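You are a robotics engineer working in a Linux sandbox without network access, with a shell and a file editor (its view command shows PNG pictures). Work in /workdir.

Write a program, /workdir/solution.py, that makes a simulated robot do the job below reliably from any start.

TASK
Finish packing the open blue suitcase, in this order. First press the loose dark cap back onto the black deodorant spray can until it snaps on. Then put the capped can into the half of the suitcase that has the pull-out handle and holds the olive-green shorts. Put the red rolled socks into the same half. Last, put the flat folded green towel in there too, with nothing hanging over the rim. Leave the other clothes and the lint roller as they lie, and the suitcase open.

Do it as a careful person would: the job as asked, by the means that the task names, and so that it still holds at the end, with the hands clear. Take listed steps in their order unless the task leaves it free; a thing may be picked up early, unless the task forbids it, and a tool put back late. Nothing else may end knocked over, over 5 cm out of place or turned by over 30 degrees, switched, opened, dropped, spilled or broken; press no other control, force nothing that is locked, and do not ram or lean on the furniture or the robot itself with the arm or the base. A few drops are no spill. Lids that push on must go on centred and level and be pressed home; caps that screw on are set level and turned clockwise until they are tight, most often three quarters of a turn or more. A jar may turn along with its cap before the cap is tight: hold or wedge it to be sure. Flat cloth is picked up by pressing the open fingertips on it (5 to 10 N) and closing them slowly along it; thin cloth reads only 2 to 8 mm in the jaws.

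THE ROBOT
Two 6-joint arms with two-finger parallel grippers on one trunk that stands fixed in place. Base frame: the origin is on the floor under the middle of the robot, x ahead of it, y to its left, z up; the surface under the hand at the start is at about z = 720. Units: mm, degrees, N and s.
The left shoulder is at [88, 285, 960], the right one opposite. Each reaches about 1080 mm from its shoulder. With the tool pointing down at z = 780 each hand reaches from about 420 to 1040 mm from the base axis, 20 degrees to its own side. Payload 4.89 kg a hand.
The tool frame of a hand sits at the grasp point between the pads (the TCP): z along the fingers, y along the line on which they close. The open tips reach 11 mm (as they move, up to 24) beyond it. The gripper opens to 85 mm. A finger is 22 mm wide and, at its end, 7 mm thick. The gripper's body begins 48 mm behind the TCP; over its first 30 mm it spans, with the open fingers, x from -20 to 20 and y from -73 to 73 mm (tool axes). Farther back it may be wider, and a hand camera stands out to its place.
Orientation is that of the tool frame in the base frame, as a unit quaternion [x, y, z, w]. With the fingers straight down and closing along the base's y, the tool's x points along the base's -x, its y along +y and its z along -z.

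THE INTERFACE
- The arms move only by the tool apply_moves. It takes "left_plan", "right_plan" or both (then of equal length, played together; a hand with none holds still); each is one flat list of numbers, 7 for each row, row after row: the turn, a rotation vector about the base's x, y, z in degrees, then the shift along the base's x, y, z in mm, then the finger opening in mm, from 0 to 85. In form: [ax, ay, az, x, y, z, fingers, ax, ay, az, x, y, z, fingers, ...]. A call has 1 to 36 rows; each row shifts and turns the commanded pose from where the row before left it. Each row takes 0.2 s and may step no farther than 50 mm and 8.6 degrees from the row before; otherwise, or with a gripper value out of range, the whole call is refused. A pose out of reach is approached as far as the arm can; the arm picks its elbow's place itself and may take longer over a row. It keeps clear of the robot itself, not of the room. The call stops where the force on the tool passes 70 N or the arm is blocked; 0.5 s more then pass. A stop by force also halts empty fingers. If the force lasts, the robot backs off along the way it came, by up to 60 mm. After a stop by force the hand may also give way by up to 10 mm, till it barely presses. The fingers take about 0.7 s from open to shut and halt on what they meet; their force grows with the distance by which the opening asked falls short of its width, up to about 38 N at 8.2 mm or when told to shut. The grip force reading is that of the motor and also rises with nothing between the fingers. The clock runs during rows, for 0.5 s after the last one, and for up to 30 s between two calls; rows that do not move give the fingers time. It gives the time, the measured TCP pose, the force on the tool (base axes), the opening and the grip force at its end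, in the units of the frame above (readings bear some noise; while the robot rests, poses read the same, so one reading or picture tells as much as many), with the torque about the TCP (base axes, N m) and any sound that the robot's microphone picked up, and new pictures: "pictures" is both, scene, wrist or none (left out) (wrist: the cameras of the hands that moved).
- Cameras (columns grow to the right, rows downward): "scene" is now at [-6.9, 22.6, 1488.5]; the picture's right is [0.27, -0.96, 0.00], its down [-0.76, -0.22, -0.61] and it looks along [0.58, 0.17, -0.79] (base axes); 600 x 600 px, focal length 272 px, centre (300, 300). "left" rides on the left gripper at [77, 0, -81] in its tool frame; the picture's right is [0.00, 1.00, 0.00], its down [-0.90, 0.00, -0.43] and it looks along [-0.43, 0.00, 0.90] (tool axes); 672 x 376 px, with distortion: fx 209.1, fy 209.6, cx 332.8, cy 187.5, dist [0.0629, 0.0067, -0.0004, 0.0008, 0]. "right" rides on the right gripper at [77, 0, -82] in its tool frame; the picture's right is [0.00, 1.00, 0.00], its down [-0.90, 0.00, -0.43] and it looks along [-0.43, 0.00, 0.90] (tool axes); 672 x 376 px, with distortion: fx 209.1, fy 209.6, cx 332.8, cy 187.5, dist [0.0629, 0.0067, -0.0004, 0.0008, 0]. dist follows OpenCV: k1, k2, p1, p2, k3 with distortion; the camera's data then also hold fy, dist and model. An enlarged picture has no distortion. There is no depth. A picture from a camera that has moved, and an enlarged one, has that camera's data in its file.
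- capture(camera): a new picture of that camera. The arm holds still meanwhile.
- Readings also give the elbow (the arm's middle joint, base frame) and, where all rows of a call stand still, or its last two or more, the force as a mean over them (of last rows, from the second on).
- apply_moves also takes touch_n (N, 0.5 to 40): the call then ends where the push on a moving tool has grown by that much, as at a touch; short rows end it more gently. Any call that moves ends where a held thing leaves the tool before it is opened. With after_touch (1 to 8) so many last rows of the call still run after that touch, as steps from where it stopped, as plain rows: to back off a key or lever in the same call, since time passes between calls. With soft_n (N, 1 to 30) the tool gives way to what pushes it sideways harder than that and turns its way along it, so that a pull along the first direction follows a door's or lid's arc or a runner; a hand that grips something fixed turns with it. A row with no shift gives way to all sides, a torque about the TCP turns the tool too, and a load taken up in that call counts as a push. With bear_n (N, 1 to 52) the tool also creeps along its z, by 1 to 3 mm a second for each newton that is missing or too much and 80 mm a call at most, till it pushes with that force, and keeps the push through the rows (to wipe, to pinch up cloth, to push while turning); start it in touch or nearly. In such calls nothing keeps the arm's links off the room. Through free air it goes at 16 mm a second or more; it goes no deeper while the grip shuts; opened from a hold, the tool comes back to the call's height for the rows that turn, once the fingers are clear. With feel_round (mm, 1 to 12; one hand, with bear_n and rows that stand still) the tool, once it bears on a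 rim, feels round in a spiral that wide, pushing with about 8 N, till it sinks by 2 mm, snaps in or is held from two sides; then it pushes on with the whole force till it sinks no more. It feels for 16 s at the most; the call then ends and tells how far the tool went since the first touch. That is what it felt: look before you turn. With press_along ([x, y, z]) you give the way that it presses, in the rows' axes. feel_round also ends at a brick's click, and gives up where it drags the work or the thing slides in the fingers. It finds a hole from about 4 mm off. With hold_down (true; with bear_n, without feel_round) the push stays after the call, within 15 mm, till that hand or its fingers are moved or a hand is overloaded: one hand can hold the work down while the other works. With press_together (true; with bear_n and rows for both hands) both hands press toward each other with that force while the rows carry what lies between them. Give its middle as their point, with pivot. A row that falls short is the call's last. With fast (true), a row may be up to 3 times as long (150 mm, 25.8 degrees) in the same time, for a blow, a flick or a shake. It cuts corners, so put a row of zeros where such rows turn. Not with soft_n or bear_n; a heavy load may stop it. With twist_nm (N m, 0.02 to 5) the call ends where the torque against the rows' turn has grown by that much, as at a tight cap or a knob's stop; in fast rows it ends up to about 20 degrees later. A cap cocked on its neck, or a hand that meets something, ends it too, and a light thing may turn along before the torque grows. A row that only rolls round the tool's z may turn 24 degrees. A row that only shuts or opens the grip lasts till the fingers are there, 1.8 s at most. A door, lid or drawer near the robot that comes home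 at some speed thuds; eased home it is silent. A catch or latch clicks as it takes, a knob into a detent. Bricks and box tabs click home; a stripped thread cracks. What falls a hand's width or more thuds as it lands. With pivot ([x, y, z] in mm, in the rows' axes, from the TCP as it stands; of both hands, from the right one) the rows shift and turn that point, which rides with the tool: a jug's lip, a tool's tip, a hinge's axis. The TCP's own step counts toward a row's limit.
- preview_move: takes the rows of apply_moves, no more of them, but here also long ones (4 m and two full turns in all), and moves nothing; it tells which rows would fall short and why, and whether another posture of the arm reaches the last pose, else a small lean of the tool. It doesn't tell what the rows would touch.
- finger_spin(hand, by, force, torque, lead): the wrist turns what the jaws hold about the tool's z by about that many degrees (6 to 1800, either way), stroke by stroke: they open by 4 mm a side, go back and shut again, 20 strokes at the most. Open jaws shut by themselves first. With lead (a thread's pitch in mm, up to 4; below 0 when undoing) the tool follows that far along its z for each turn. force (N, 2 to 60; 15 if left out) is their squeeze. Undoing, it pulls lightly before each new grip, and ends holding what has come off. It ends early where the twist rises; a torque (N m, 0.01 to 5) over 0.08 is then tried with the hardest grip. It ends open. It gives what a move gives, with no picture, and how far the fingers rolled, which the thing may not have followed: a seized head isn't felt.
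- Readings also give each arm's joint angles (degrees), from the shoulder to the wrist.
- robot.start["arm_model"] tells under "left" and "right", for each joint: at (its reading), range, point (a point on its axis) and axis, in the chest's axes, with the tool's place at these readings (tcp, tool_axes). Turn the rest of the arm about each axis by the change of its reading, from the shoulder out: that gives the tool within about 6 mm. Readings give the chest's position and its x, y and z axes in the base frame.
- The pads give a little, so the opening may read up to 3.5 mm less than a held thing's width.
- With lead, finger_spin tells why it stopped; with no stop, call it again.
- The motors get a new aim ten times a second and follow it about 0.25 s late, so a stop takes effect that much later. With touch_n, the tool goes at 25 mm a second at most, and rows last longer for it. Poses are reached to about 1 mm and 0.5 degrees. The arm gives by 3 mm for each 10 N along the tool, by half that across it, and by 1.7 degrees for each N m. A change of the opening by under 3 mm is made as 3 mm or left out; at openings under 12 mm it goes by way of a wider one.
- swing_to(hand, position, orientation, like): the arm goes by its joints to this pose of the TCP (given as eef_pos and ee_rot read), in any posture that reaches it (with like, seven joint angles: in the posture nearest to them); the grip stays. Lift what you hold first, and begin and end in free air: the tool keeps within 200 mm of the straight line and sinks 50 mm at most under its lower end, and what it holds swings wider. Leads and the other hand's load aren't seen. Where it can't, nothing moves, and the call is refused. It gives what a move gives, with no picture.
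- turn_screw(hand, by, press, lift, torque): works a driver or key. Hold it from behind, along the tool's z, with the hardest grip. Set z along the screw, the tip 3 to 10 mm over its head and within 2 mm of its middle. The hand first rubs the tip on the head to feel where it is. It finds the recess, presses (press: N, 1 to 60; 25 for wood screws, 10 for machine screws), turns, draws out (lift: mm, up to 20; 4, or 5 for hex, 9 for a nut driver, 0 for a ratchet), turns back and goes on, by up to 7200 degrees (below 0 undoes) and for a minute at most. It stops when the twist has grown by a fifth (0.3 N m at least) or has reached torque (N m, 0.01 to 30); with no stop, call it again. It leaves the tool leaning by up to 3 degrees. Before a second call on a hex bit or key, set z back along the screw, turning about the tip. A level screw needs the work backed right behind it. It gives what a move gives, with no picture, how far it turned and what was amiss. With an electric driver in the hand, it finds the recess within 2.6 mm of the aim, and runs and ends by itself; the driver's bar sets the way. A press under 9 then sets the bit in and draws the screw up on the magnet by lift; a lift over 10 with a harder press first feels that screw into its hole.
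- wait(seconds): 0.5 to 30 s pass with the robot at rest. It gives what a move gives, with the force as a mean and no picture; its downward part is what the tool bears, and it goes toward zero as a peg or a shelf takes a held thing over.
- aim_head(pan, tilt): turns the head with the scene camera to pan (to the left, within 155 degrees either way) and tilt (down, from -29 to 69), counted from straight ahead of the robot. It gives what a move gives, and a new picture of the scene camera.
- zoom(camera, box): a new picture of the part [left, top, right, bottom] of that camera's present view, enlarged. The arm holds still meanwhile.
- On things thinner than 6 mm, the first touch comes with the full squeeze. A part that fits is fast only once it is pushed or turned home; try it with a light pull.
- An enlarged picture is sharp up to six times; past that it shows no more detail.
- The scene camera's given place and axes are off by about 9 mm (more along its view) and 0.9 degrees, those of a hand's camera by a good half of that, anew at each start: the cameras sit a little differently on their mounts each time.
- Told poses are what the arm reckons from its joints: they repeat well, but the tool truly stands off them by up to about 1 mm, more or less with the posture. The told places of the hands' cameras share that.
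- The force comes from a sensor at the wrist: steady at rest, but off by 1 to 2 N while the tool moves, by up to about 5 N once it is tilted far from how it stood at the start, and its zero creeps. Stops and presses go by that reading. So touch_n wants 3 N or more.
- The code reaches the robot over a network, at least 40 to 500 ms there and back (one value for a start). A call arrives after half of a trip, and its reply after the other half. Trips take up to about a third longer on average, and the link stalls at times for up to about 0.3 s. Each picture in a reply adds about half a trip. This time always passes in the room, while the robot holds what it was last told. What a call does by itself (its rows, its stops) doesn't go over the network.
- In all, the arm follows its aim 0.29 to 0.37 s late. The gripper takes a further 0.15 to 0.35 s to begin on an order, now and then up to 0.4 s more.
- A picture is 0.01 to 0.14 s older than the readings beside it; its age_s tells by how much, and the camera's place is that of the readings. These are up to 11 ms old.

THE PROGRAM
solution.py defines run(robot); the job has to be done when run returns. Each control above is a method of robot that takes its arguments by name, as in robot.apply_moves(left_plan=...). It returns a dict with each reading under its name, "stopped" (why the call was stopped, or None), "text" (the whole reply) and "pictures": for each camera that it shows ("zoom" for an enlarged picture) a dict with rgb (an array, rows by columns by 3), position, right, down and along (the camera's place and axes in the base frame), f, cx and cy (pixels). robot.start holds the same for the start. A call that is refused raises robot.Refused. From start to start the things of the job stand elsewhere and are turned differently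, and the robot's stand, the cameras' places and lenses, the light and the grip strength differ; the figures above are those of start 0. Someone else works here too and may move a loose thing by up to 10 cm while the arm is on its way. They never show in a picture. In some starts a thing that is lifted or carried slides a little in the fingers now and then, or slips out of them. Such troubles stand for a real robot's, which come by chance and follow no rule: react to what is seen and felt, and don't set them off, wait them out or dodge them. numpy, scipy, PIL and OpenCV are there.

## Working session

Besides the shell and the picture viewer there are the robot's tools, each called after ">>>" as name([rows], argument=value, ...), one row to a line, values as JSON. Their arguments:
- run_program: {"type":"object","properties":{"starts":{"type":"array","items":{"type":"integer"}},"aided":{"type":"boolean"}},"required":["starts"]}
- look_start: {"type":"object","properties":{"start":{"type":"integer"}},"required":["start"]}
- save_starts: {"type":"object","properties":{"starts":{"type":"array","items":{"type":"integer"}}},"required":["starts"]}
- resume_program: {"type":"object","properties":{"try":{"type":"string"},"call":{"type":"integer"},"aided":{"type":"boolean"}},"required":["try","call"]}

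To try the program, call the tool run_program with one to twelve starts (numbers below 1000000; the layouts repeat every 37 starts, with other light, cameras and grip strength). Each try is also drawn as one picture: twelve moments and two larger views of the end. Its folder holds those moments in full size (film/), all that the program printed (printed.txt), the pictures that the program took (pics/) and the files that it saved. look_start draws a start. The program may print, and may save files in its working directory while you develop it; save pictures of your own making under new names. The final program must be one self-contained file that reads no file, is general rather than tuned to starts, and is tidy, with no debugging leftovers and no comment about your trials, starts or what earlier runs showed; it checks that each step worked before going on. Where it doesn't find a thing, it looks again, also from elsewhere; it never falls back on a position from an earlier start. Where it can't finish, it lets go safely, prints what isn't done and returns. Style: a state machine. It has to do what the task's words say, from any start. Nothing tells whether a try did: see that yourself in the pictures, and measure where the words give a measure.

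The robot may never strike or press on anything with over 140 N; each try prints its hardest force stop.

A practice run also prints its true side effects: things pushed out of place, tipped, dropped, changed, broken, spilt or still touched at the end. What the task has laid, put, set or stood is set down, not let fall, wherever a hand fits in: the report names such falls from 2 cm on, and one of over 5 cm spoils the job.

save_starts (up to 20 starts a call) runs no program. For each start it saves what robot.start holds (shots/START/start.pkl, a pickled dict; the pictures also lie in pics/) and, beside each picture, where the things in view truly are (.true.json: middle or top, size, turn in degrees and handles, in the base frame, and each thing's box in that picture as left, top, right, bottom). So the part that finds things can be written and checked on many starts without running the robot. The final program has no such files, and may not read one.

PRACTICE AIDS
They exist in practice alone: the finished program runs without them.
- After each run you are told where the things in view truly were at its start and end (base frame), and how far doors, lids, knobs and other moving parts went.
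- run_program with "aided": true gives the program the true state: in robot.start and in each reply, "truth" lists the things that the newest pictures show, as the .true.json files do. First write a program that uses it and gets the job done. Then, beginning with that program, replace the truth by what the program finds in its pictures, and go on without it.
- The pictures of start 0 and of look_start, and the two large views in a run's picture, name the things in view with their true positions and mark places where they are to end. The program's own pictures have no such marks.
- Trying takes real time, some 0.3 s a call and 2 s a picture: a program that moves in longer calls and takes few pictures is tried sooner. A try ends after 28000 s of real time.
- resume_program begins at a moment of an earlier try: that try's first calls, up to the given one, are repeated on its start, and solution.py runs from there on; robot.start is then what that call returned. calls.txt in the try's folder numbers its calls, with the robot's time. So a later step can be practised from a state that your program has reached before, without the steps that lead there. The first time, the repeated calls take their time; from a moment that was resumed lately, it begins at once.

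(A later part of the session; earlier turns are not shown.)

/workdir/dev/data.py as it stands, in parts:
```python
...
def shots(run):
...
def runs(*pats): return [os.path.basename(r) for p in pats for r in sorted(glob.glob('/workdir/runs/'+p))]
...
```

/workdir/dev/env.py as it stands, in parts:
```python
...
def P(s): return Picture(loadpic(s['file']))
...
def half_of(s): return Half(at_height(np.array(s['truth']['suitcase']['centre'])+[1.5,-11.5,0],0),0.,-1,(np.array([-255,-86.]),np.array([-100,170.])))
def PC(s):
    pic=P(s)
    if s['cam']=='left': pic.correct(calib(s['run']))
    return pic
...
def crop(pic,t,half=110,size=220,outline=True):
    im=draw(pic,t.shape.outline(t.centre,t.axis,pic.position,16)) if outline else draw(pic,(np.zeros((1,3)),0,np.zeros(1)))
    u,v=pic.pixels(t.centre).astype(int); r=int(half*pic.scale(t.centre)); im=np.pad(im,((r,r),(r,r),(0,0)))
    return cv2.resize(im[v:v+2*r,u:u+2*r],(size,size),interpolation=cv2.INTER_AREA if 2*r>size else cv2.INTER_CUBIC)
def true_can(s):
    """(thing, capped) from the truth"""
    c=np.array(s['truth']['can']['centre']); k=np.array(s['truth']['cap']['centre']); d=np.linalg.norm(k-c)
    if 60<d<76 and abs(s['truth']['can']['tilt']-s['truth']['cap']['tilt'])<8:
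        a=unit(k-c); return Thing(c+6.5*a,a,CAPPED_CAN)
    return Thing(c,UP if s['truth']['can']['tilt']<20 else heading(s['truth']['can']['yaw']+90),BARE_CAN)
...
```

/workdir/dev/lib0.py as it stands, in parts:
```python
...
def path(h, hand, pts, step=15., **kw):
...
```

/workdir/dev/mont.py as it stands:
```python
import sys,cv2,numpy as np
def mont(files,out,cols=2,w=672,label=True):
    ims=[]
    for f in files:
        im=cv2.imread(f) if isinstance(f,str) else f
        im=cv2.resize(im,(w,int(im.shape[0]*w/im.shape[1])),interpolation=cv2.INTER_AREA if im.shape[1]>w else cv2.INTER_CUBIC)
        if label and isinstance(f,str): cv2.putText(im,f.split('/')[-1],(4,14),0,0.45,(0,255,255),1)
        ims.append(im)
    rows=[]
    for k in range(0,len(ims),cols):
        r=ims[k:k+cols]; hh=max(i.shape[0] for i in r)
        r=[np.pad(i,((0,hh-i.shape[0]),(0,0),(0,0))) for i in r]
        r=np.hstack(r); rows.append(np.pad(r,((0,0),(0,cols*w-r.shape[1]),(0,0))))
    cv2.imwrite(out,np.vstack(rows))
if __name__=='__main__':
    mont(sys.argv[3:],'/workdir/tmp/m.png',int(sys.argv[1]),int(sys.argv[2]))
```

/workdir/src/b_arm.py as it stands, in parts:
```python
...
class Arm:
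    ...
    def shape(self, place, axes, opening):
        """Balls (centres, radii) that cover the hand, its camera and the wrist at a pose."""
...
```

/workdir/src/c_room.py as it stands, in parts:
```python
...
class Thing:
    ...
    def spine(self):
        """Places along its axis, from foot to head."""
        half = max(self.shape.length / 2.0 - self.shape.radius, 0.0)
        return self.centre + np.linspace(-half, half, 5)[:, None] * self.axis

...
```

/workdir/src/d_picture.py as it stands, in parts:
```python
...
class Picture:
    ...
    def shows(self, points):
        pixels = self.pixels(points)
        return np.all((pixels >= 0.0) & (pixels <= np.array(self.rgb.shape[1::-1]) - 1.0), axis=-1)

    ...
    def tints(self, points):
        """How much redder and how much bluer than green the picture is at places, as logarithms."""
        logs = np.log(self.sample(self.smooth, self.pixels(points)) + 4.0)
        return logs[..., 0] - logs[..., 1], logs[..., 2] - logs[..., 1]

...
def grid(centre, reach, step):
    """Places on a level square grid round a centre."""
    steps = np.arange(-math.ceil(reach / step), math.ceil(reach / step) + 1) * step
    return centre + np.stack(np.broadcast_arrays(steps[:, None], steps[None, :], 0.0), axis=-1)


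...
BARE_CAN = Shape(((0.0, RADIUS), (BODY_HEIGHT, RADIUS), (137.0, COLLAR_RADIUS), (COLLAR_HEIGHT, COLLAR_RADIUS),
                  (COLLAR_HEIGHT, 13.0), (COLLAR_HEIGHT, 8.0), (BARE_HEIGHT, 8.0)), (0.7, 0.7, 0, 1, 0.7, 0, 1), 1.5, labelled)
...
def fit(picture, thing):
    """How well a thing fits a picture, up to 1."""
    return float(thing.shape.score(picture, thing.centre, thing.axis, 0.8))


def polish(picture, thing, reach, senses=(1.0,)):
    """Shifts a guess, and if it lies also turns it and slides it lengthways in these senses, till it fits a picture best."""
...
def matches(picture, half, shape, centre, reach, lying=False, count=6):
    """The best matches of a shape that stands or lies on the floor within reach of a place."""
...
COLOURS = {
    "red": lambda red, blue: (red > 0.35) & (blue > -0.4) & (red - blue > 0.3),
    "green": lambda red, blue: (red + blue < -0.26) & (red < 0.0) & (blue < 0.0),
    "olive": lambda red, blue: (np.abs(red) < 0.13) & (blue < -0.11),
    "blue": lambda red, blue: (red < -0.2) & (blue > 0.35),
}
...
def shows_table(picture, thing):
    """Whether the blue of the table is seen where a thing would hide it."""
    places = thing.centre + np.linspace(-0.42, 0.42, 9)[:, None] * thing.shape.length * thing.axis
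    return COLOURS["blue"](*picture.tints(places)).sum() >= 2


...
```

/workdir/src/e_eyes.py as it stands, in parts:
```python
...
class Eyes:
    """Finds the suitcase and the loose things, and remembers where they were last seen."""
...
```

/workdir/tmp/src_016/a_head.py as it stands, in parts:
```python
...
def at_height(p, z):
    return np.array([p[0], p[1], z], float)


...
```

```bash
cd /workdir; cat dev/env.py dev/log.py dev/logwrap.py dev/mkmess.py dev/edit.py; ls runs | tail -30; ls runs/022_start1 runs/022_start1/pics | head -60
```

```text
import sys; sys.path.insert(0,'/workdir/dev')
from data import shots,runs,loadpic
from mont import mont
import os,glob,json,time
for _n in sorted(glob.glob('/workdir/src/[a-f]_*.py')): exec(compile(open(_n).read(),_n,'exec'))
def P(s): return Picture(loadpic(s['file']))
def draw(pic,outline,col=(0,255,0),im=None,gamma=0.7):
    im=(255*(pic.rgb[:,:,::-1]/255)**gamma).astype(np.uint8).copy() if im is None else im
    for p,w in zip(pic.pixels(outline[0]).reshape(-1,2),outline[2].ravel()):
        if w>0 and abs(p).max()<5000: cv2.circle(im,(int(round(p[0]*4)),int(round(p[1]*4))),4,col,-1,cv2.LINE_AA,2)
    return im
import log as _log
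def calib(run):
    for d in _log.load(run):
        for n in d.get('notes',[]):
            if n.startswith('calib'): return np.array(json.loads(n[6:n.index(']')+1]))
    return np.zeros(6)
def half_of(s): return Half(at_height(np.array(s['truth']['suitcase']['centre'])+[1.5,-11.5,0],0),0.,-1,(np.array([-255,-86.]),np.array([-100,170.])))
def PC(s):
    pic=P(s)
    if s['cam']=='left': pic.correct(calib(s['run']))
    return pic
def aim(pic,z=750):
    h,w=pic.rgb.shape[:2]; d=np.append((np.array([w/2,h/2])-pic.middle)/pic.focal,1)@pic.frame
    return pic.position+d*(z-pic.position[2])/d[2]
def crop(pic,t,half=110,size=220,outline=True):
    im=draw(pic,t.shape.outline(t.centre,t.axis,pic.position,16)) if outline else draw(pic,(np.zeros((1,3)),0,np.zeros(1)))
    u,v=pic.pixels(t.centre).astype(int); r=int(half*pic.scale(t.centre)); im=np.pad(im,((r,r),(r,r),(0,0)))
    return cv2.resize(im[v:v+2*r,u:u+2*r],(size,size),interpolation=cv2.INTER_AREA if 2*r>size else cv2.INTER_CUBIC)
def true_can(s):
    """(thing, capped) from the truth"""
    c=np.array(s['truth']['can']['centre']); k=np.array(s['truth']['cap']['centre']); d=np.linalg.norm(k-c)
    if 60<d<76 and abs(s['truth']['can']['tilt']-s['truth']['cap']['tilt'])<8:
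        a=unit(k-c); return Thing(c+6.5*a,a,CAPPED_CAN)
    return Thing(c,UP if s['truth']['can']['tilt']<20 else heading(s['truth']['can']['yaw']+90),BARE_CAN)
def skin(pic,t,hs,angs):
    to=pic.position-t.centre; to=unit(to-(to@t.axis)*t.axis); side=np.cross(t.axis,to); a=np.radians(angs)
    return t.centre+(np.asarray(hs)[:,None,None]-t.shape.length/2)*t.axis+RADIUS*(np.cos(a)[None,:,None]*to+np.sin(a)[None,:,None]*side)
import sys,json,glob
def find(run):
    return run if '_' in run else sorted(glob.glob(f'/workdir/runs/*_start{run}'))[-1].split('/')[-1]
def load(run): return [json.loads(l) for l in open(f'/workdir/runs/{find(run)}/log.jsonl')]
SHORT={'deodorant can':'can','lid':'cap','clean rolled socks':'socks','folded towel':'towel'}
def show(run,a=0,b=999,names=('can','cap'),moves=True):
    for d in load(run):
        if not a<=d['n']<=b: continue
        if d.get('notes'): print('     >',' ; '.join(d['notes']))
        if not moves or d['call']=='end': continue
        kw=d['kw']; h='right' if 'right_plan' in kw or kw.get('camera')=='right' else 'left'
        T=' '.join(f"{SHORT[t['name']]}{[int(v) for v in t['centre']]}t{t.get('tilt','')}".replace(' ','') for t in d.get('truth') or [] if SHORT.get(t['name']) in names)
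        if d['call'] in('zoom','capture'): print(d['n'],d['call'],kw['camera'],*d['heard'],T); continue
        print(d['n'],d['t'],d['state'],*(['R'] if h=='right' else []),*([] if d['call']=='apply_moves' else [d['call']]),' '.join(f'{k[:5]}={v}' for k,v in kw.items() if 'plan' not in k),str(d.get(h+'_eef_pos')).replace(' ',''),'Fz',d.get(h+'_contact_force')[2],'w',d.get(h+'_gripper_width'),(d.get('stopped') or '')[:25],*d['heard'],T)
if __name__=='__main__':
    a=sys.argv; show(a[1],int(a[2]),int(a[3]),a[4].split(',') if len(a)>4 else ('can','cap'),not(len(a)>4 and a[4]=='notes'))


import json as _json, traceback as _tb, time as _time
_SHORT = {'deodorant can': 'can', 'lid': 'cap', 'clean rolled socks': 'socks', 'folded towel': 'towel'}
class _Logged:
    def __init__(s, robot):
        s.r = robot; s.start = robot.start; s.Refused = robot.Refused; s.n = 0; s.f = open('log.jsonl', 'w'); s.known = {}; s.t = 0; s.put('start', {}, robot.start)
    def put(s, name, kw, r):
        d = {k: v for k, v in r.items() if k not in ('pictures', 'text', 'arm_model')}
        d.update(n=s.n, call=name, kw={k: (v if not k.endswith('plan') else len(v) // 7) for k, v in kw.items()}, pics=list(r.get('pictures') or {}),
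                 heard=[l for l in r['text'].splitlines() if l.startswith('heard')], state=STATE[0], notes=NOTES[:])
        del NOTES[:]; s.t = r.get('t', s.t)
        for t in r.get('truth') or []: s.known[_SHORT.get(t['name'], t['name'])] = t
        s.f.write(_json.dumps(d, default=lambda o: np.asarray(o).tolist()) + '\n'); s.f.flush()
    def __getattr__(s, name):
        def f(**kw):
            r = getattr(s.r, name)(**kw); s.n += 1; s.put(name, kw, r); return r
        return f
STATE = ['']; NOTES = []
_run = run
def run(robot):
    L = _Logged(robot)
    for name in dir(Job):
        fn = getattr(Job, name)
        if name.upper() in State.__members__:
            def wrap(fn=fn, name=name):
                def g(self):
                    STATE[0] = name
                    try: return fn(self)
                    except Exception as e:
                        NOTES.append(f'! {type(e).__name__} {e}'); print('call', L.n, 't', L.t, end=' '); raise
                return g
            setattr(Job, name, wrap())
    def desc(name, t):
        if t is None: return 'None'
        k = L.known.get(name); sh = {id(BARE_CAN): 'bare', id(CAPPED_CAN): 'capped', id(CAP): 'cap', id(CAN_TOP): 'top'}.get(id(t.shape), '')
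        return f"{sh} {t.centre.round(1).tolist()} {('up' if t.axis[2] > 0 else 'down') if t.upright else round(azimuth(t.axis))}{' flat' * int(getattr(t, 'flat', 0))}" + (f" err {(t.centre - k['centre']).round(1).tolist()}" if k else '')
    _best = best
    def best_(picture, things, least):
        sc = sorted((fit(picture, t) for t in things), reverse=True); NOTES.append('best ' + ' '.join(f'{v:.2f}' for v in sc[:2])); return _best(picture, things, least)
    globals()['best'] = best_
    _spot = Eyes.spot
    def spot(self, name, camera, place, reach):
        t = _spot(self, name, camera, place, reach); NOTES.append(f'spot {name} {camera.name} {desc(name, t)}'); return t
    Eyes.spot = spot
    _check = Eyes.check
    def check(self, name, *a):
        d = _check(self, name, *a); NOTES.append(f'check {name} {d:.1f} {desc(name, self.seen[name])}')
        if d > 20: print('moved', name, round(d), 'call', L.n)
        return d
    Eyes.check = check
    _move = Planner.move
    def move(self, *a):
        m = _move(self, *a); NOTES.append(f'plan {m.arm.name} o{m.grip.opening} sl{m.grip.slant} room {m.room:.0f} z {m.grasp[1][:, 2].round(2).tolist()} goal {m.goal.centre.round().tolist()}'); return m
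    Planner.move = move
    _cal = HandCamera.calibrate
    def cal(self, half, can):
        c = _cal(self, half, can); NOTES.append(f"calib {self.error.round(2).tolist()} {desc('can', Thing(c, UP))}"); return c
    HandCamera.calibrate = cal
    t0 = _time.process_time()
    try: _run(L)
    finally:
        L.n += 1; L.put('end', {}, {'text': ''}); print('end', STATE[0], 't', L.t, 'calls', L.n, 'cpu', round(_time.process_time() - t0))
"""python3 dev/mkmess.py "{start: ['lay_cap'|'lay_can'|(state,name,dx,dy), ...]}" -> tmp/inject.py"""
import sys,pickle
plans=eval(sys.argv[1]); keyed={}
for st,plan in plans.items():
    s=pickle.load(open(f'/workdir/shots/{st}/start.pkl','rb')); keyed[tuple(round(v) for v in list(s['left_eef_pos'])+list(s['right_eef_pos']))]=plan
open('/workdir/tmp/inject.py','w').write(f'''

_PLANS = {keyed!r}
_mess = []
_survey = Job.survey
def _messy(self):
    nxt = _survey(self)
    s = self.link.robot.start; here = np.array(list(s['left_eef_pos']) + list(s['right_eef_pos']))
    key = min(_PLANS, key=lambda k: np.abs(here - k).sum()); _mess[:] = _PLANS[key] if np.abs(here - key).sum() < 6 else []
    for what in list(_mess):
        if what == 'lay_cap':
            self.eyes.find('cap').axis = -UP; self.turn_cap()
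        if what == 'lay_can':
            self.eyes.find('cap'); can = self.eyes.find('can')
            goals = [Thing(p + RADIUS * UP, heading(w), BARE_CAN) for p in self.eyes.free_places(can.centre + (60, 0, 0)) for w in (0, 180)]
            self.transfer('can', [Grip(OPEN, s) for s in (65.0, 55.0, 45.0)], [g for g in goals if self.planner('can').room_round(g) > 5 and self.eyes.half.local(g.centre)[0] > -225])
        if isinstance(what, str): _mess.remove(what); print('MESS', what, self.link.robot.n)
    return nxt
Job.survey = _messy
_pick = Job.close_in
def _shifted(self, name, *a):
    for m in list(_mess):
        if m[1] == name and m[0] == STATE[0]:
            _mess.remove(m); self.eyes.seen[name] = self.eyes.seen[name].shifted(np.array([m[2], m[3], 0.0])); print('SHIFT', m)
    return _pick(self, name, *a)
Job.close_in = _shifted
_edge = Job.over_towel_edge
def _shifted2(self):
    for m in list(_mess):
        if m[1] == 'towel':
            _mess.remove(m); self.eyes.seen['towel'] = self.eyes.seen['towel'].shifted(np.array([m[2], m[3], 0.0])); print('SHIFT', m)
    return _edge(self)
Job.over_towel_edge = _shifted2
''')
def sub(p,*pairs):
    s=open('/workdir/src/'+p).read()
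    for a,b in pairs:
        assert s.count(a)==1,(p,a,s.count(a)); s=s.replace(a,b)
    open('/workdir/src/'+p,'w').write(s)
def between(p,a,b,new):
    s=open('/workdir/src/'+p).read(); assert s.count(a)==1,(a,s.count(a)); i=s.index(a); j=s.index(b,i) if b else len(s)
    open('/workdir/src/'+p,'w').write(s[:i]+new+s[j:])
016_start13
017_start100
018_start10
018_start11
018_start32
018_start5
018_start7
018_start9
019_start104
019_start200
019_start201
019_start202
019_start203
019_start204
019_start205
019_start206
020_start11
020_start3
020_start4
020_start5
020_start7
020_start9
021_start0
021_start12
021_start2
021_start6
022_start0
022_start1
022_start2
022_start6
runs/022_start1:
calls.txt
film
film.png
log.jsonl
pics
printed.txt
solution.py

runs/022_start1/pics:
000_left.json
000_left.png
000_right.json
000_right.png
000_scene.json
000_scene.png
004_zoom.json
004_zoom.png
005_zoom.json
005_zoom.png
006_zoom.json
006_zoom.png
008_scene.json
008_scene.png
009_zoom.json
009_zoom.png
010_zoom.json
010_zoom.png
012_zoom.json
012_zoom.png
016_zoom.json
016_zoom.png
019_zoom.json
019_zoom.png
022_zoom.json
022_zoom.png
024_zoom.json
024_zoom.png
027_zoom.json
027_zoom.png
029_zoom.json
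029_zoom.png
032_zoom.json
032_zoom.png
034_zoom.json
034_zoom.png
036_zoom.json
036_zoom.png
039_zoom.json
039_zoom.png
042_zoom.json
042_zoom.png
044_zoom.json
044_zoom.png
046_zoom.json
046_zoom.png
049_zoom.json
049_zoom.png
051_scene.json
051_scene.png
```

```bash
cd /workdir; python3 dev/log.py 022_start1 0 40 can,cap | cut -c1-220
```

```text
0 0.0  start  [523.4,200.4,1055.6] Fz 0.0 w 85.2  can[332,85,797]t0 cap[400,60,741]t0
1 2.9 survey  [429.7,641.0,1099.6] Fz -0.3 w 85.2  can[332,85,797]t0
2 5.5 survey R  [429.4,-640.4,1099.5] Fz -0.2 w 85.2  can[332,85,797]t0
3 zoom scene can[332,85,797]t0
4 zoom scene can[332,85,797]t0
     > best 0.43 0.33 ; best 0.43 0.33 ; spot can scene None
5 zoom scene can[332,85,797]t0
     > best 0.42 0.35 ; best 0.43 0.42 ; spot can scene None
6 37.7 survey aim_head pan=-41.81503303044366 tilt=45.9345033437869 [430.1,640.5,1099.5] Fz 0.1 w 85.2  can[332,85,797]t0
7 zoom scene can[332,85,797]t0
     > best 0.50 0.42 ; best 0.50 0.42 ; spot can scene None
8 zoom left can[332,85,797]t0
     > best 0.20 0.20 ; best 0.37 0.37 ; spot can left None
9 zoom right can[332,85,797]t0
     > best 0.20 0.18 ; best 0.36 0.34 ; spot can right None
10 66.8 survey  [585.1,53.5,1007.0] Fz 0.1 w 85.2  can[332,85,797]t0 cap[400,60,741]t0
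11 zoom left can[332,85,797]t0 cap[400,60,741]t0
     > best 0.41 0.25 ; best 0.51 0.50 ; spot can left None
12 73.2 survey  [578.5,290.6,1007.2] Fz -0.3 w 85.2  can[332,85,797]t0 cap[400,60,741]t0
13 zoom left can[332,85,797]t0 cap[400,60,741]t0
     > best 0.27 0.27 ; best 0.53 0.44 ; spot can left bare [473.3, 152.8, 744.0] 4 err [141.3, 67.8, -53.0]
14 79.0 survey  [495.2,112.7,966.6] Fz -0.1 w 85.2  can[332,85,797]t0 cap[400,60,741]t0
15 zoom left can[332,85,797]t0 cap[400,60,741]t0
     > best 0.23 0.21 ; best 0.37 0.33 ; spot can left None
16 82.8 survey  [325.4,54.6,1007.5] Fz 0.0 w 85.2  can[332,85,797]t0 cap[400,60,741]t0
17 zoom left can[332,85,797]t0 cap[400,60,741]t0
     > best 0.83 0.44 ; spot can left bare [333.0, 93.3, 797.0] up err [1.0, 8.3, 0.0]
18 84.3 survey  [343.9,49.4,967.4] Fz 0.6 w 85.2  can[332,85,797]t0 cap[400,60,741]t0
19 zoom left can[332,85,797]t0 cap[400,60,741]t0
     > best 0.81 0.39 ; spot can left bare [332.6, 93.0, 797.0] up err [0.6, 8.0, 0.0]
20 86.3 survey  [312.3,20.8,1007.8] Fz -0.5 w 85.2  can[332,85,797]t0 cap[400,60,741]t0
21 zoom left can[332,85,797]t0 cap[400,60,741]t0
     > best 0.92 0.48
22 89.7 survey  [293.4,103.9,943.1] Fz 0.2 w 85.2  can[332,85,797]t0 cap[400,60,741]t0
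23 zoom left can[332,85,797]t0 cap[400,60,741]t0
     > best 0.72 0.29
24 91.4 survey  [396.3,179.6,943.3] Fz -0.2 w 85.2  can[332,85,797]t0 cap[400,60,741]t0
25 zoom left can[332,85,797]t0 cap[400,60,741]t0
     > best 0.75 0.37
26 93.4 survey  [343.6,-13.1,943.1] Fz -0.2 w 85.2  can[332,85,797]t0 cap[400,60,741]t0
27 zoom left can[332,85,797]t0 cap[400,60,741]t0
     > best 0.69 0.20
28 96.8 survey  [357.0,164.8,938.8] Fz -0.5 w 85.2  can[332,85,797]t0 cap[400,60,741]t0
29 zoom left can[332,85,797]t0 cap[400,60,741]t0
     > best 0.91 0.22 ; calib [0.37, 4.3, 5.41, -0.26, -0.2, 0.02]  [333.8, 86.6, 797.0] up err [1.8, 1.6, 0.0]
30 102.8 survey  [577.2,-127.0,1117.6] Fz -0.5 w 85.2  can[332,85,797]t0
31 zoom left can[332,85,797]t0
32 105.5 survey  [333.8,41.7,967.6] Fz -0.1 w 85.2  can[332,85,797]t0 cap[400,60,741]t0
33 zoom left can[332,85,797]t0 cap[400,60,741]t0
     > best 0.75 0.33 ; spot cap left cap [401.8, 61.5, 741.5] up err [1.8, 1.5, 0.5]
34 107.0 survey  [400.9,16.5,967.3] Fz -0.6 w 85.2  can[332,85,797]t0 cap[400,60,741]t0
35 zoom left can[332,85,797]t0 cap[400,60,741]t0
     > best 0.88 ; spot cap left cap [401.7, 61.8, 741.5] up err [1.7, 1.8, 0.5]
36 108.5 survey  [332.9,42.1,966.9] Fz -0.2 w 85.2  can[332,85,797]t0 cap[400,60,741]t0
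37 zoom left can[332,85,797]t0 cap[400,60,741]t0
     > best 0.80 0.35 ; spot can left bare [334.0, 86.7, 797.0] up err [2.0, 1.7, 0.0]
38 113.7 survey  [430.1,639.8,1099.9] Fz -0.1 w 85.2  can[332,85,797]t0
39 115.6 survey aim_head pan=27.712430695942132 tilt=49.4727441324469 [430.2,639.0,1099.9] Fz -0.4 w 85.2  can[332,85,797]t0
40 zoom scene can[332,85,797]t0
```

```bash
cd /workdir; cat dev/data.py; cat > tmp/t40.py <<'E'
import sys; sys.path.insert(0,'dev')
from env import *
S=[s for s in shots('022_start1') if s['n']==4]
s=S[0]; pic=P(s); print(s['file'],pic.rgb.shape,pic.focal)
half=half_of(s); t=true_can(s)
print('true fit',fit(pic,t),'polished',fit(pic,polish(pic,t,20)),polish(pic,t,20).centre)
for m in matches(pic,half,BARE_CAN,Eyes.TABLE_VIEWS[0],380.): print(m.centre.round(),round(fit(pic,m),2),shows_table(pic,m))
p=polish(pic,t,20); print(shows_table(pic,p))
a=crop(pic,p,150,400,False); b=crop(pic,p,150,400,True)
im=cv2.resize(pic.rgb[:,:,::-1].astype(np.uint8),(400,400))
cv2.imwrite('tmp/m.png',np.hstack([im,a,b]))
E
python3 tmp/t40.py
```

```text
import json,glob,os,sys,cv2,numpy as np
sys.path.insert(0,'/workdir/dev')
from pic import load as loadpic
from log import load as loadlog, find
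SHORT={'deodorant can':'can','lid':'cap','clean rolled socks':'socks','folded towel':'towel'}
def shots(run):
    run=find(run)
    files=[f for f in sorted(glob.glob(f'/workdir/runs/{run}/pics/*.png'),key=lambda f:int(os.path.basename(f).split('_')[0])) if not os.path.basename(f).startswith('000')]
    out=[];known={};i=0;read={}
    for d in loadlog(run):
        for t in d.get('truth') or []: known[SHORT.get(t['name'],t['name'])]=t
        if 't' in d: read=d
        if d["call"] in ("start","end"): continue
        for p in d['pics']:
            if i>=len(files): break
            f=files[i];i+=1
            assert f.endswith(p+'.png'),(f,p,d['n'])
            out.append(dict(n=d['n'],state=d['state'],cam=d['kw'].get('camera',p),zoom=p=='zoom',file=f,truth=dict(known),read=read,run=run))
    return out
def runs(*pats): return [os.path.basename(r) for p in pats for r in sorted(glob.glob('/workdir/runs/'+p))]
if __name__=='__main__':
    for k,s in enumerate(shots(sys.argv[1])): print(k,s['n'],s['state'],s['cam'],'Z' if s['zoom'] else '',end=' | ')
/workdir/runs/022_start1/pics/005_zoom.png (600, 600, 3) 618.6
true fit 0.06617689002311186 polished 0.7203114408093212 [339.40740741  82.03703704 797.        ]
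[339.  82. 797.] 0.72 True
[442. 111. 797.] 0.29 True
[596.  81. 797.] 0.28 True
[442. 163. 797.] 0.27 False
[356. 131. 797.] 0.25 False
[544.  10. 797.] 0.25 True
False
```

View /workdir/tmp/m.png

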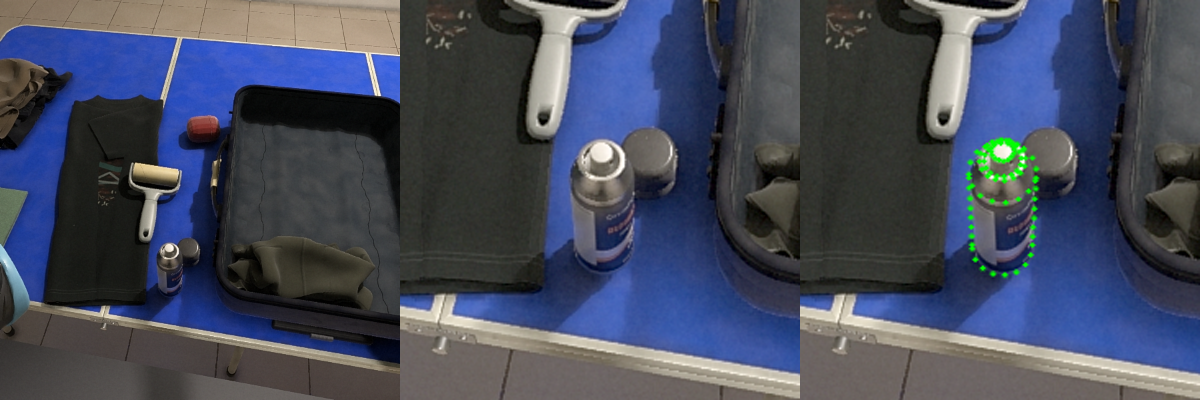

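```bash
cd /workdir; cat > tmp/t41.py <<'E'
import sys; sys.path.insert(0,'dev')
from env import *
import pickle
rows=[]
for r in runs('015*','016*','018*','019*','020*','021*','022*'):
    try: S=shots(r)
    except Exception as e: print(r,e); continue
    for s in S:
        if not s['zoom'] or 'can' not in s['truth'] or 'cap' not in s['truth']: continue
        if s['state'] not in('survey','size_up','seat_cap','press_cap'): continue
        t=true_can(s)
        if not t.upright or abs(t.centre[2]-800)>8: continue
        pic=PC(s) 
        if not pic.shows(t.spine()).all(): continue
        p=polish(pic,t,15); f=fit(pic,p)
        if f<0.6: continue
        places = p.centre + np.linspace(-0.42, 0.42, 9)[:, None] * p.shape.length * p.axis
        red,blue=pic.tints(places)
        n=COLOURS['blue'](red,blue).sum()
        G=grid(at_height(p.centre,720),150,6); gr,gb=pic.tints(G); m=COLOURS['blue'](gr,gb)&pic.shows(G)
        rows.append((r,s['n'],s['cam'],f,n,np.sort(blue)[-3:].round(2),np.sort(red)[:3].round(2),np.percentile(gb[m],[10,50]).round(2) if m.any() else None))
print(len(rows),Counter((x[2],int(x[4])) for x in rows))
for x in rows:
    if x[4]>0: print(x)
E
time python3 tmp/t41.py 2>&1 | tail -40
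```

```text
('016_start103', 12, 'left', 0.677768504591227, np.int64(1), array([0.29, 0.42, 0.83], dtype=float32), array([-0.4 , -0.03, -0.01], dtype=float32), array([0.7, 0.8]))
('016_start104', 4, 'scene', 0.7227649740973613, np.int64(1), array([0.34, 0.45, 0.7 ], dtype=float32), array([-0.25, -0.05, -0.05], dtype=float32), array([0.69, 0.83]))
('016_start104', 24, 'left', 0.6697633228007339, np.int64(3), array([0.7 , 0.72, 0.74], dtype=float32), array([-0.33, -0.3 , -0.27], dtype=float32), array([0.76, 0.83]))
('016_start105', 12, 'left', 0.7406632350505774, np.int64(2), array([0.5 , 0.78, 0.82], dtype=float32), array([-0.46, -0.38, -0.18], dtype=float32), array([0.68, 0.81]))
('016_start105', 14, 'left', 0.6649617551148668, np.int64(2), array([0.6 , 0.81, 0.91], dtype=float32), array([-0.55, -0.4 , -0.19], dtype=float32), array([0.75, 0.84]))
('016_start105', 24, 'left', 0.6513845879587943, np.int64(3), array([0.55, 0.67, 0.68], dtype=float32), array([-0.3 , -0.29, -0.22], dtype=float32), array([0.75, 0.81]))
('016_start106', 24, 'left', 0.6527266921725675, np.int64(3), array([0.67, 0.72, 0.75], dtype=float32), array([-0.36, -0.34, -0.28], dtype=float32), array([0.75, 0.82]))
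('016_start107', 3, 'scene', 0.746004387729565, np.int64(1), array([0.44, 0.49, 0.77], dtype=float32), array([-0.21, -0.09, -0.05], dtype=float32), array([0.69, 0.86]))
('016_start107', 4, 'scene', 0.7253722612941884, np.int64(1), array([0.49, 0.56, 0.9 ], dtype=float32), array([-0.46, -0.14, -0.05], dtype=float32), array([0.72, 0.86]))
('016_start107', 14, 'left', 0.6673326030622023, np.int64(1), array([0.36, 0.57, 0.83], dtype=float32), array([-0.41, -0.13, -0.05], dtype=float32), array([0.77, 0.86]))
('016_start107', 24, 'left', 0.6075016149870929, np.int64(3), array([0.69, 0.7 , 0.73], dtype=float32), array([-0.31, -0.3 , -0.27], dtype=float32), array([0.75, 0.81]))
('016_start108', 10, 'left', 0.6664926872016307, np.int64(1), array([0.41, 0.57, 0.74], dtype=float32), array([-0.3 , -0.12, -0.07], dtype=float32), array([0.66, 0.79]))
('016_start13', 10, 'left', 0.6686291023423764, np.int64(3), array([0.65, 0.72, 0.81], dtype=float32), array([-0.43, -0.33, -0.21], dtype=float32), array([0.67, 0.77]))
('018_start11', 10, 'left', 0.7300912110444272, np.int64(3), array([0.68, 0.8 , 0.88], dtype=float32), array([-0.54, -0.39, -0.28], dtype=float32), array([0.67, 0.79]))
('018_start32', 12, 'left', 0.69418469242105, np.int64(2), array([0.47, 0.5 , 0.84], dtype=float32), array([-0.48, -0.2 , -0.14], dtype=float32), array([0.66, 0.78]))
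('018_start32', 24, 'left', 0.6461262012540607, np.int64(3), array([0.54, 0.64, 0.68], dtype=float32), array([-0.36, -0.33, -0.22], dtype=float32), array([0.53, 0.72]))
('018_start7', 14, 'left', 0.6949954384075553, np.int64(1), array([0.3 , 0.62, 0.75], dtype=float32), array([-0.29, -0.16,  0.04], dtype=float32), array([0.75, 0.83]))
('018_start9', 12, 'left', 0.686199407418447, np.int64(3), array([0.57, 0.75, 0.94], dtype=float32), array([-0.67, -0.35, -0.23], dtype=float32), array([0.71, 0.84]))
('019_start104', 4, 'scene', 0.7227423439886035, np.int64(1), array([0.34, 0.45, 0.7 ], dtype=float32), array([-0.26, -0.05, -0.05], dtype=float32), array([0.69, 0.83]))
('019_start104', 24, 'left', 0.6561083797340732, np.int64(3), array([0.7 , 0.72, 0.73], dtype=float32), array([-0.32, -0.3 , -0.27], dtype=float32), array([0.76, 0.82]))
('019_start200', 12, 'left', 0.6206921216275504, np.int64(1), array([0.5, 0.6, 0.7], dtype=float32), array([-0.25, -0.17, -0.11], dtype=float32), array([0.72, 0.81]))
('019_start200', 24, 'left', 0.6833772677564353, np.int64(2), array([0.59, 0.64, 0.67], dtype=float32), array([-0.27, -0.23, -0.15], dtype=float32), array([0.71, 0.78]))
('019_start201', 12, 'left', 0.6323824700749667, np.int64(1), array([0.16, 0.49, 0.81], dtype=float32), array([-0.44, -0.15, -0.03], dtype=float32), array([0.75, 0.86]))
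('019_start201', 24, 'left', 0.6198074439173354, np.int64(3), array([0.65, 0.67, 0.71], dtype=float32), array([-0.32, -0.27, -0.23], dtype=float32), array([0.76, 0.84]))
('019_start202', 12, 'left', 0.7188647080554976, np.int64(2), array([0.67, 0.73, 0.82], dtype=float32), array([-0.37, -0.21, -0.05], dtype=float32), array([0.72, 0.82]))
('019_start203', 12, 'left', 0.741918578829491, np.int64(1), array([0.22, 0.41, 0.67], dtype=float32), array([-0.23, -0.08, -0.03], dtype=float32), array([0.7 , 0.81]))
('019_start206', 12, 'left', 0.6744689629377292, np.int64(1), array([0.49, 0.61, 0.87], dtype=float32), array([-0.44, -0.19, -0.04], dtype=float32), array([0.73, 0.84]))
('020_start7', 12, 'left', 0.7062911121596168, np.int64(1), array([-0.09,  0.31,  0.65], dtype=float32), array([-0.21, -0.17, -0.  ], dtype=float32), array([0.67, 0.8 ]))
('020_start7', 14, 'left', 0.6883947424495408, np.int64(1), array([0.41, 0.66, 0.74], dtype=float32), array([-0.24, -0.17,  0.05], dtype=float32), array([0.75, 0.83]))
('020_start9', 12, 'left', 0.695114434213007, np.int64(3), array([0.54, 0.74, 0.92], dtype=float32), array([-0.64, -0.32, -0.2 ], dtype=float32), array([0.72, 0.84]))
('021_start0', 194, 'left', 0.706669195171274, np.int64(1), array([0.55, 0.57, 0.59], dtype=float32), array([-0.21, -0.18, -0.16], dtype=float32), array([0.78, 0.86]))
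('021_start12', 12, 'left', 0.7198871052281621, np.int64(1), array([0.15, 0.39, 0.74], dtype=float32), array([-0.34, -0.09, -0.09], dtype=float32), array([0.68, 0.8 ]))
('021_start12', 24, 'left', 0.618472044744623, np.int64(3), array([0.59, 0.69, 0.72], dtype=float32), array([-0.34, -0.3 , -0.23], dtype=float32), array([0.75, 0.83]))
('021_start2', 12, 'left', 0.6276804039451095, np.int64(1), array([0.14, 0.32, 0.66], dtype=float32), array([-0.23, -0.07, -0.05], dtype=float32), array([0.81, 0.89]))
('022_start1', 3, 'scene', 0.7354091557986951, np.int64(1), array([0.32, 0.56, 0.76], dtype=float32), array([-0.25, -0.06,  0.02], dtype=float32), array([0.71, 0.81]))
('022_start1', 4, 'scene', 0.7178588314617966, np.int64(2), array([0.45, 0.75, 0.82], dtype=float32), array([-0.4 , -0.2 , -0.05], dtype=float32), array([0.73, 0.82]))
('022_start1', 25, 'left', 0.7022488056235954, np.int64(1), array([-0.08, -0.  ,  0.55], dtype=float32), array([-0.25, -0.06, -0.04], dtype=float32), array([0.68, 0.81]))
('022_start1', 27, 'left', 0.6708921509689695, np.int64(1), array([0.25, 0.59, 0.7 ], dtype=float32), array([-0.22, -0.17, -0.03], dtype=float32), array([0.76, 0.84]))
('022_start1', 40, 'scene', 0.7157307870716404, np.int64(2), array([0.38, 0.72, 0.83], dtype=float32), array([-0.39, -0.23, -0.04], dtype=float32), array([0.74, 0.82]))
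('022_start2', 12, 'left', 0.6400765291018509, np.int64(1), array([0.24, 0.26, 0.7 ], dtype=float32), array([-0.26, -0.06, -0.05], dtype=float32), array([0.82, 0.89]))
real	1m23.780s
user	1m8.039s
sys	0m4.638s
```

```bash
cd /workdir; cat > tmp/t42.py <<'E'
import sys; sys.path.insert(0,'dev')
from env import *
ims=[];cnt=Counter();seen=set()
for r in runs('016*','018*','019*','020*','021*','022*'):
    S=shots(r)
    for s in S:
        if not s['zoom'] or 'can' not in s['truth'] or 'cap' not in s['truth']: continue
        t=true_can(s)
        if t.upright or t.centre[2]>830: continue
        key=(r,s['cam'],tuple((t.centre/10).round()))
        if key in seen: continue
        pic=PC(s) 
        if not pic.shows(t.spine()).all(): continue
        p=max((polish(pic,replace(t,axis=sg*t.axis),12) for sg in(1,-1)),key=lambda q:fit(pic,q)); f=fit(pic,p)
        if f<0.4: continue
        seen.add(key)
        places = p.centre + np.linspace(-0.42, 0.42, 9)[:, None] * p.shape.length * p.axis
        n=int(COLOURS['blue'](*pic.tints(places)).sum()); cnt[s['cam'],n]+=1
        im=crop(pic,p,100,150,False); cv2.putText(im,f'{n} {f:.2f}',(2,14),0,0.5,(0,255,255)); ims.append((n,im))
print(cnt)
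ims=[i for n,i in sorted(ims,key=lambda x:-x[0])][:40]
ims+=[np.zeros_like(ims[0])]*(-len(ims)%10)
cv2.imwrite('tmp/m.png',np.vstack([np.hstack(ims[i:i+10]) for i in range(0,len(ims),10)]))
E
time python3 tmp/t42.py 2>&1 | tail
```

```text
Counter({('left', 0): 50, ('scene', 0): 35, ('right', 0): 1})
real	0m21.564s
user	0m18.639s
sys	0m0.213s
```

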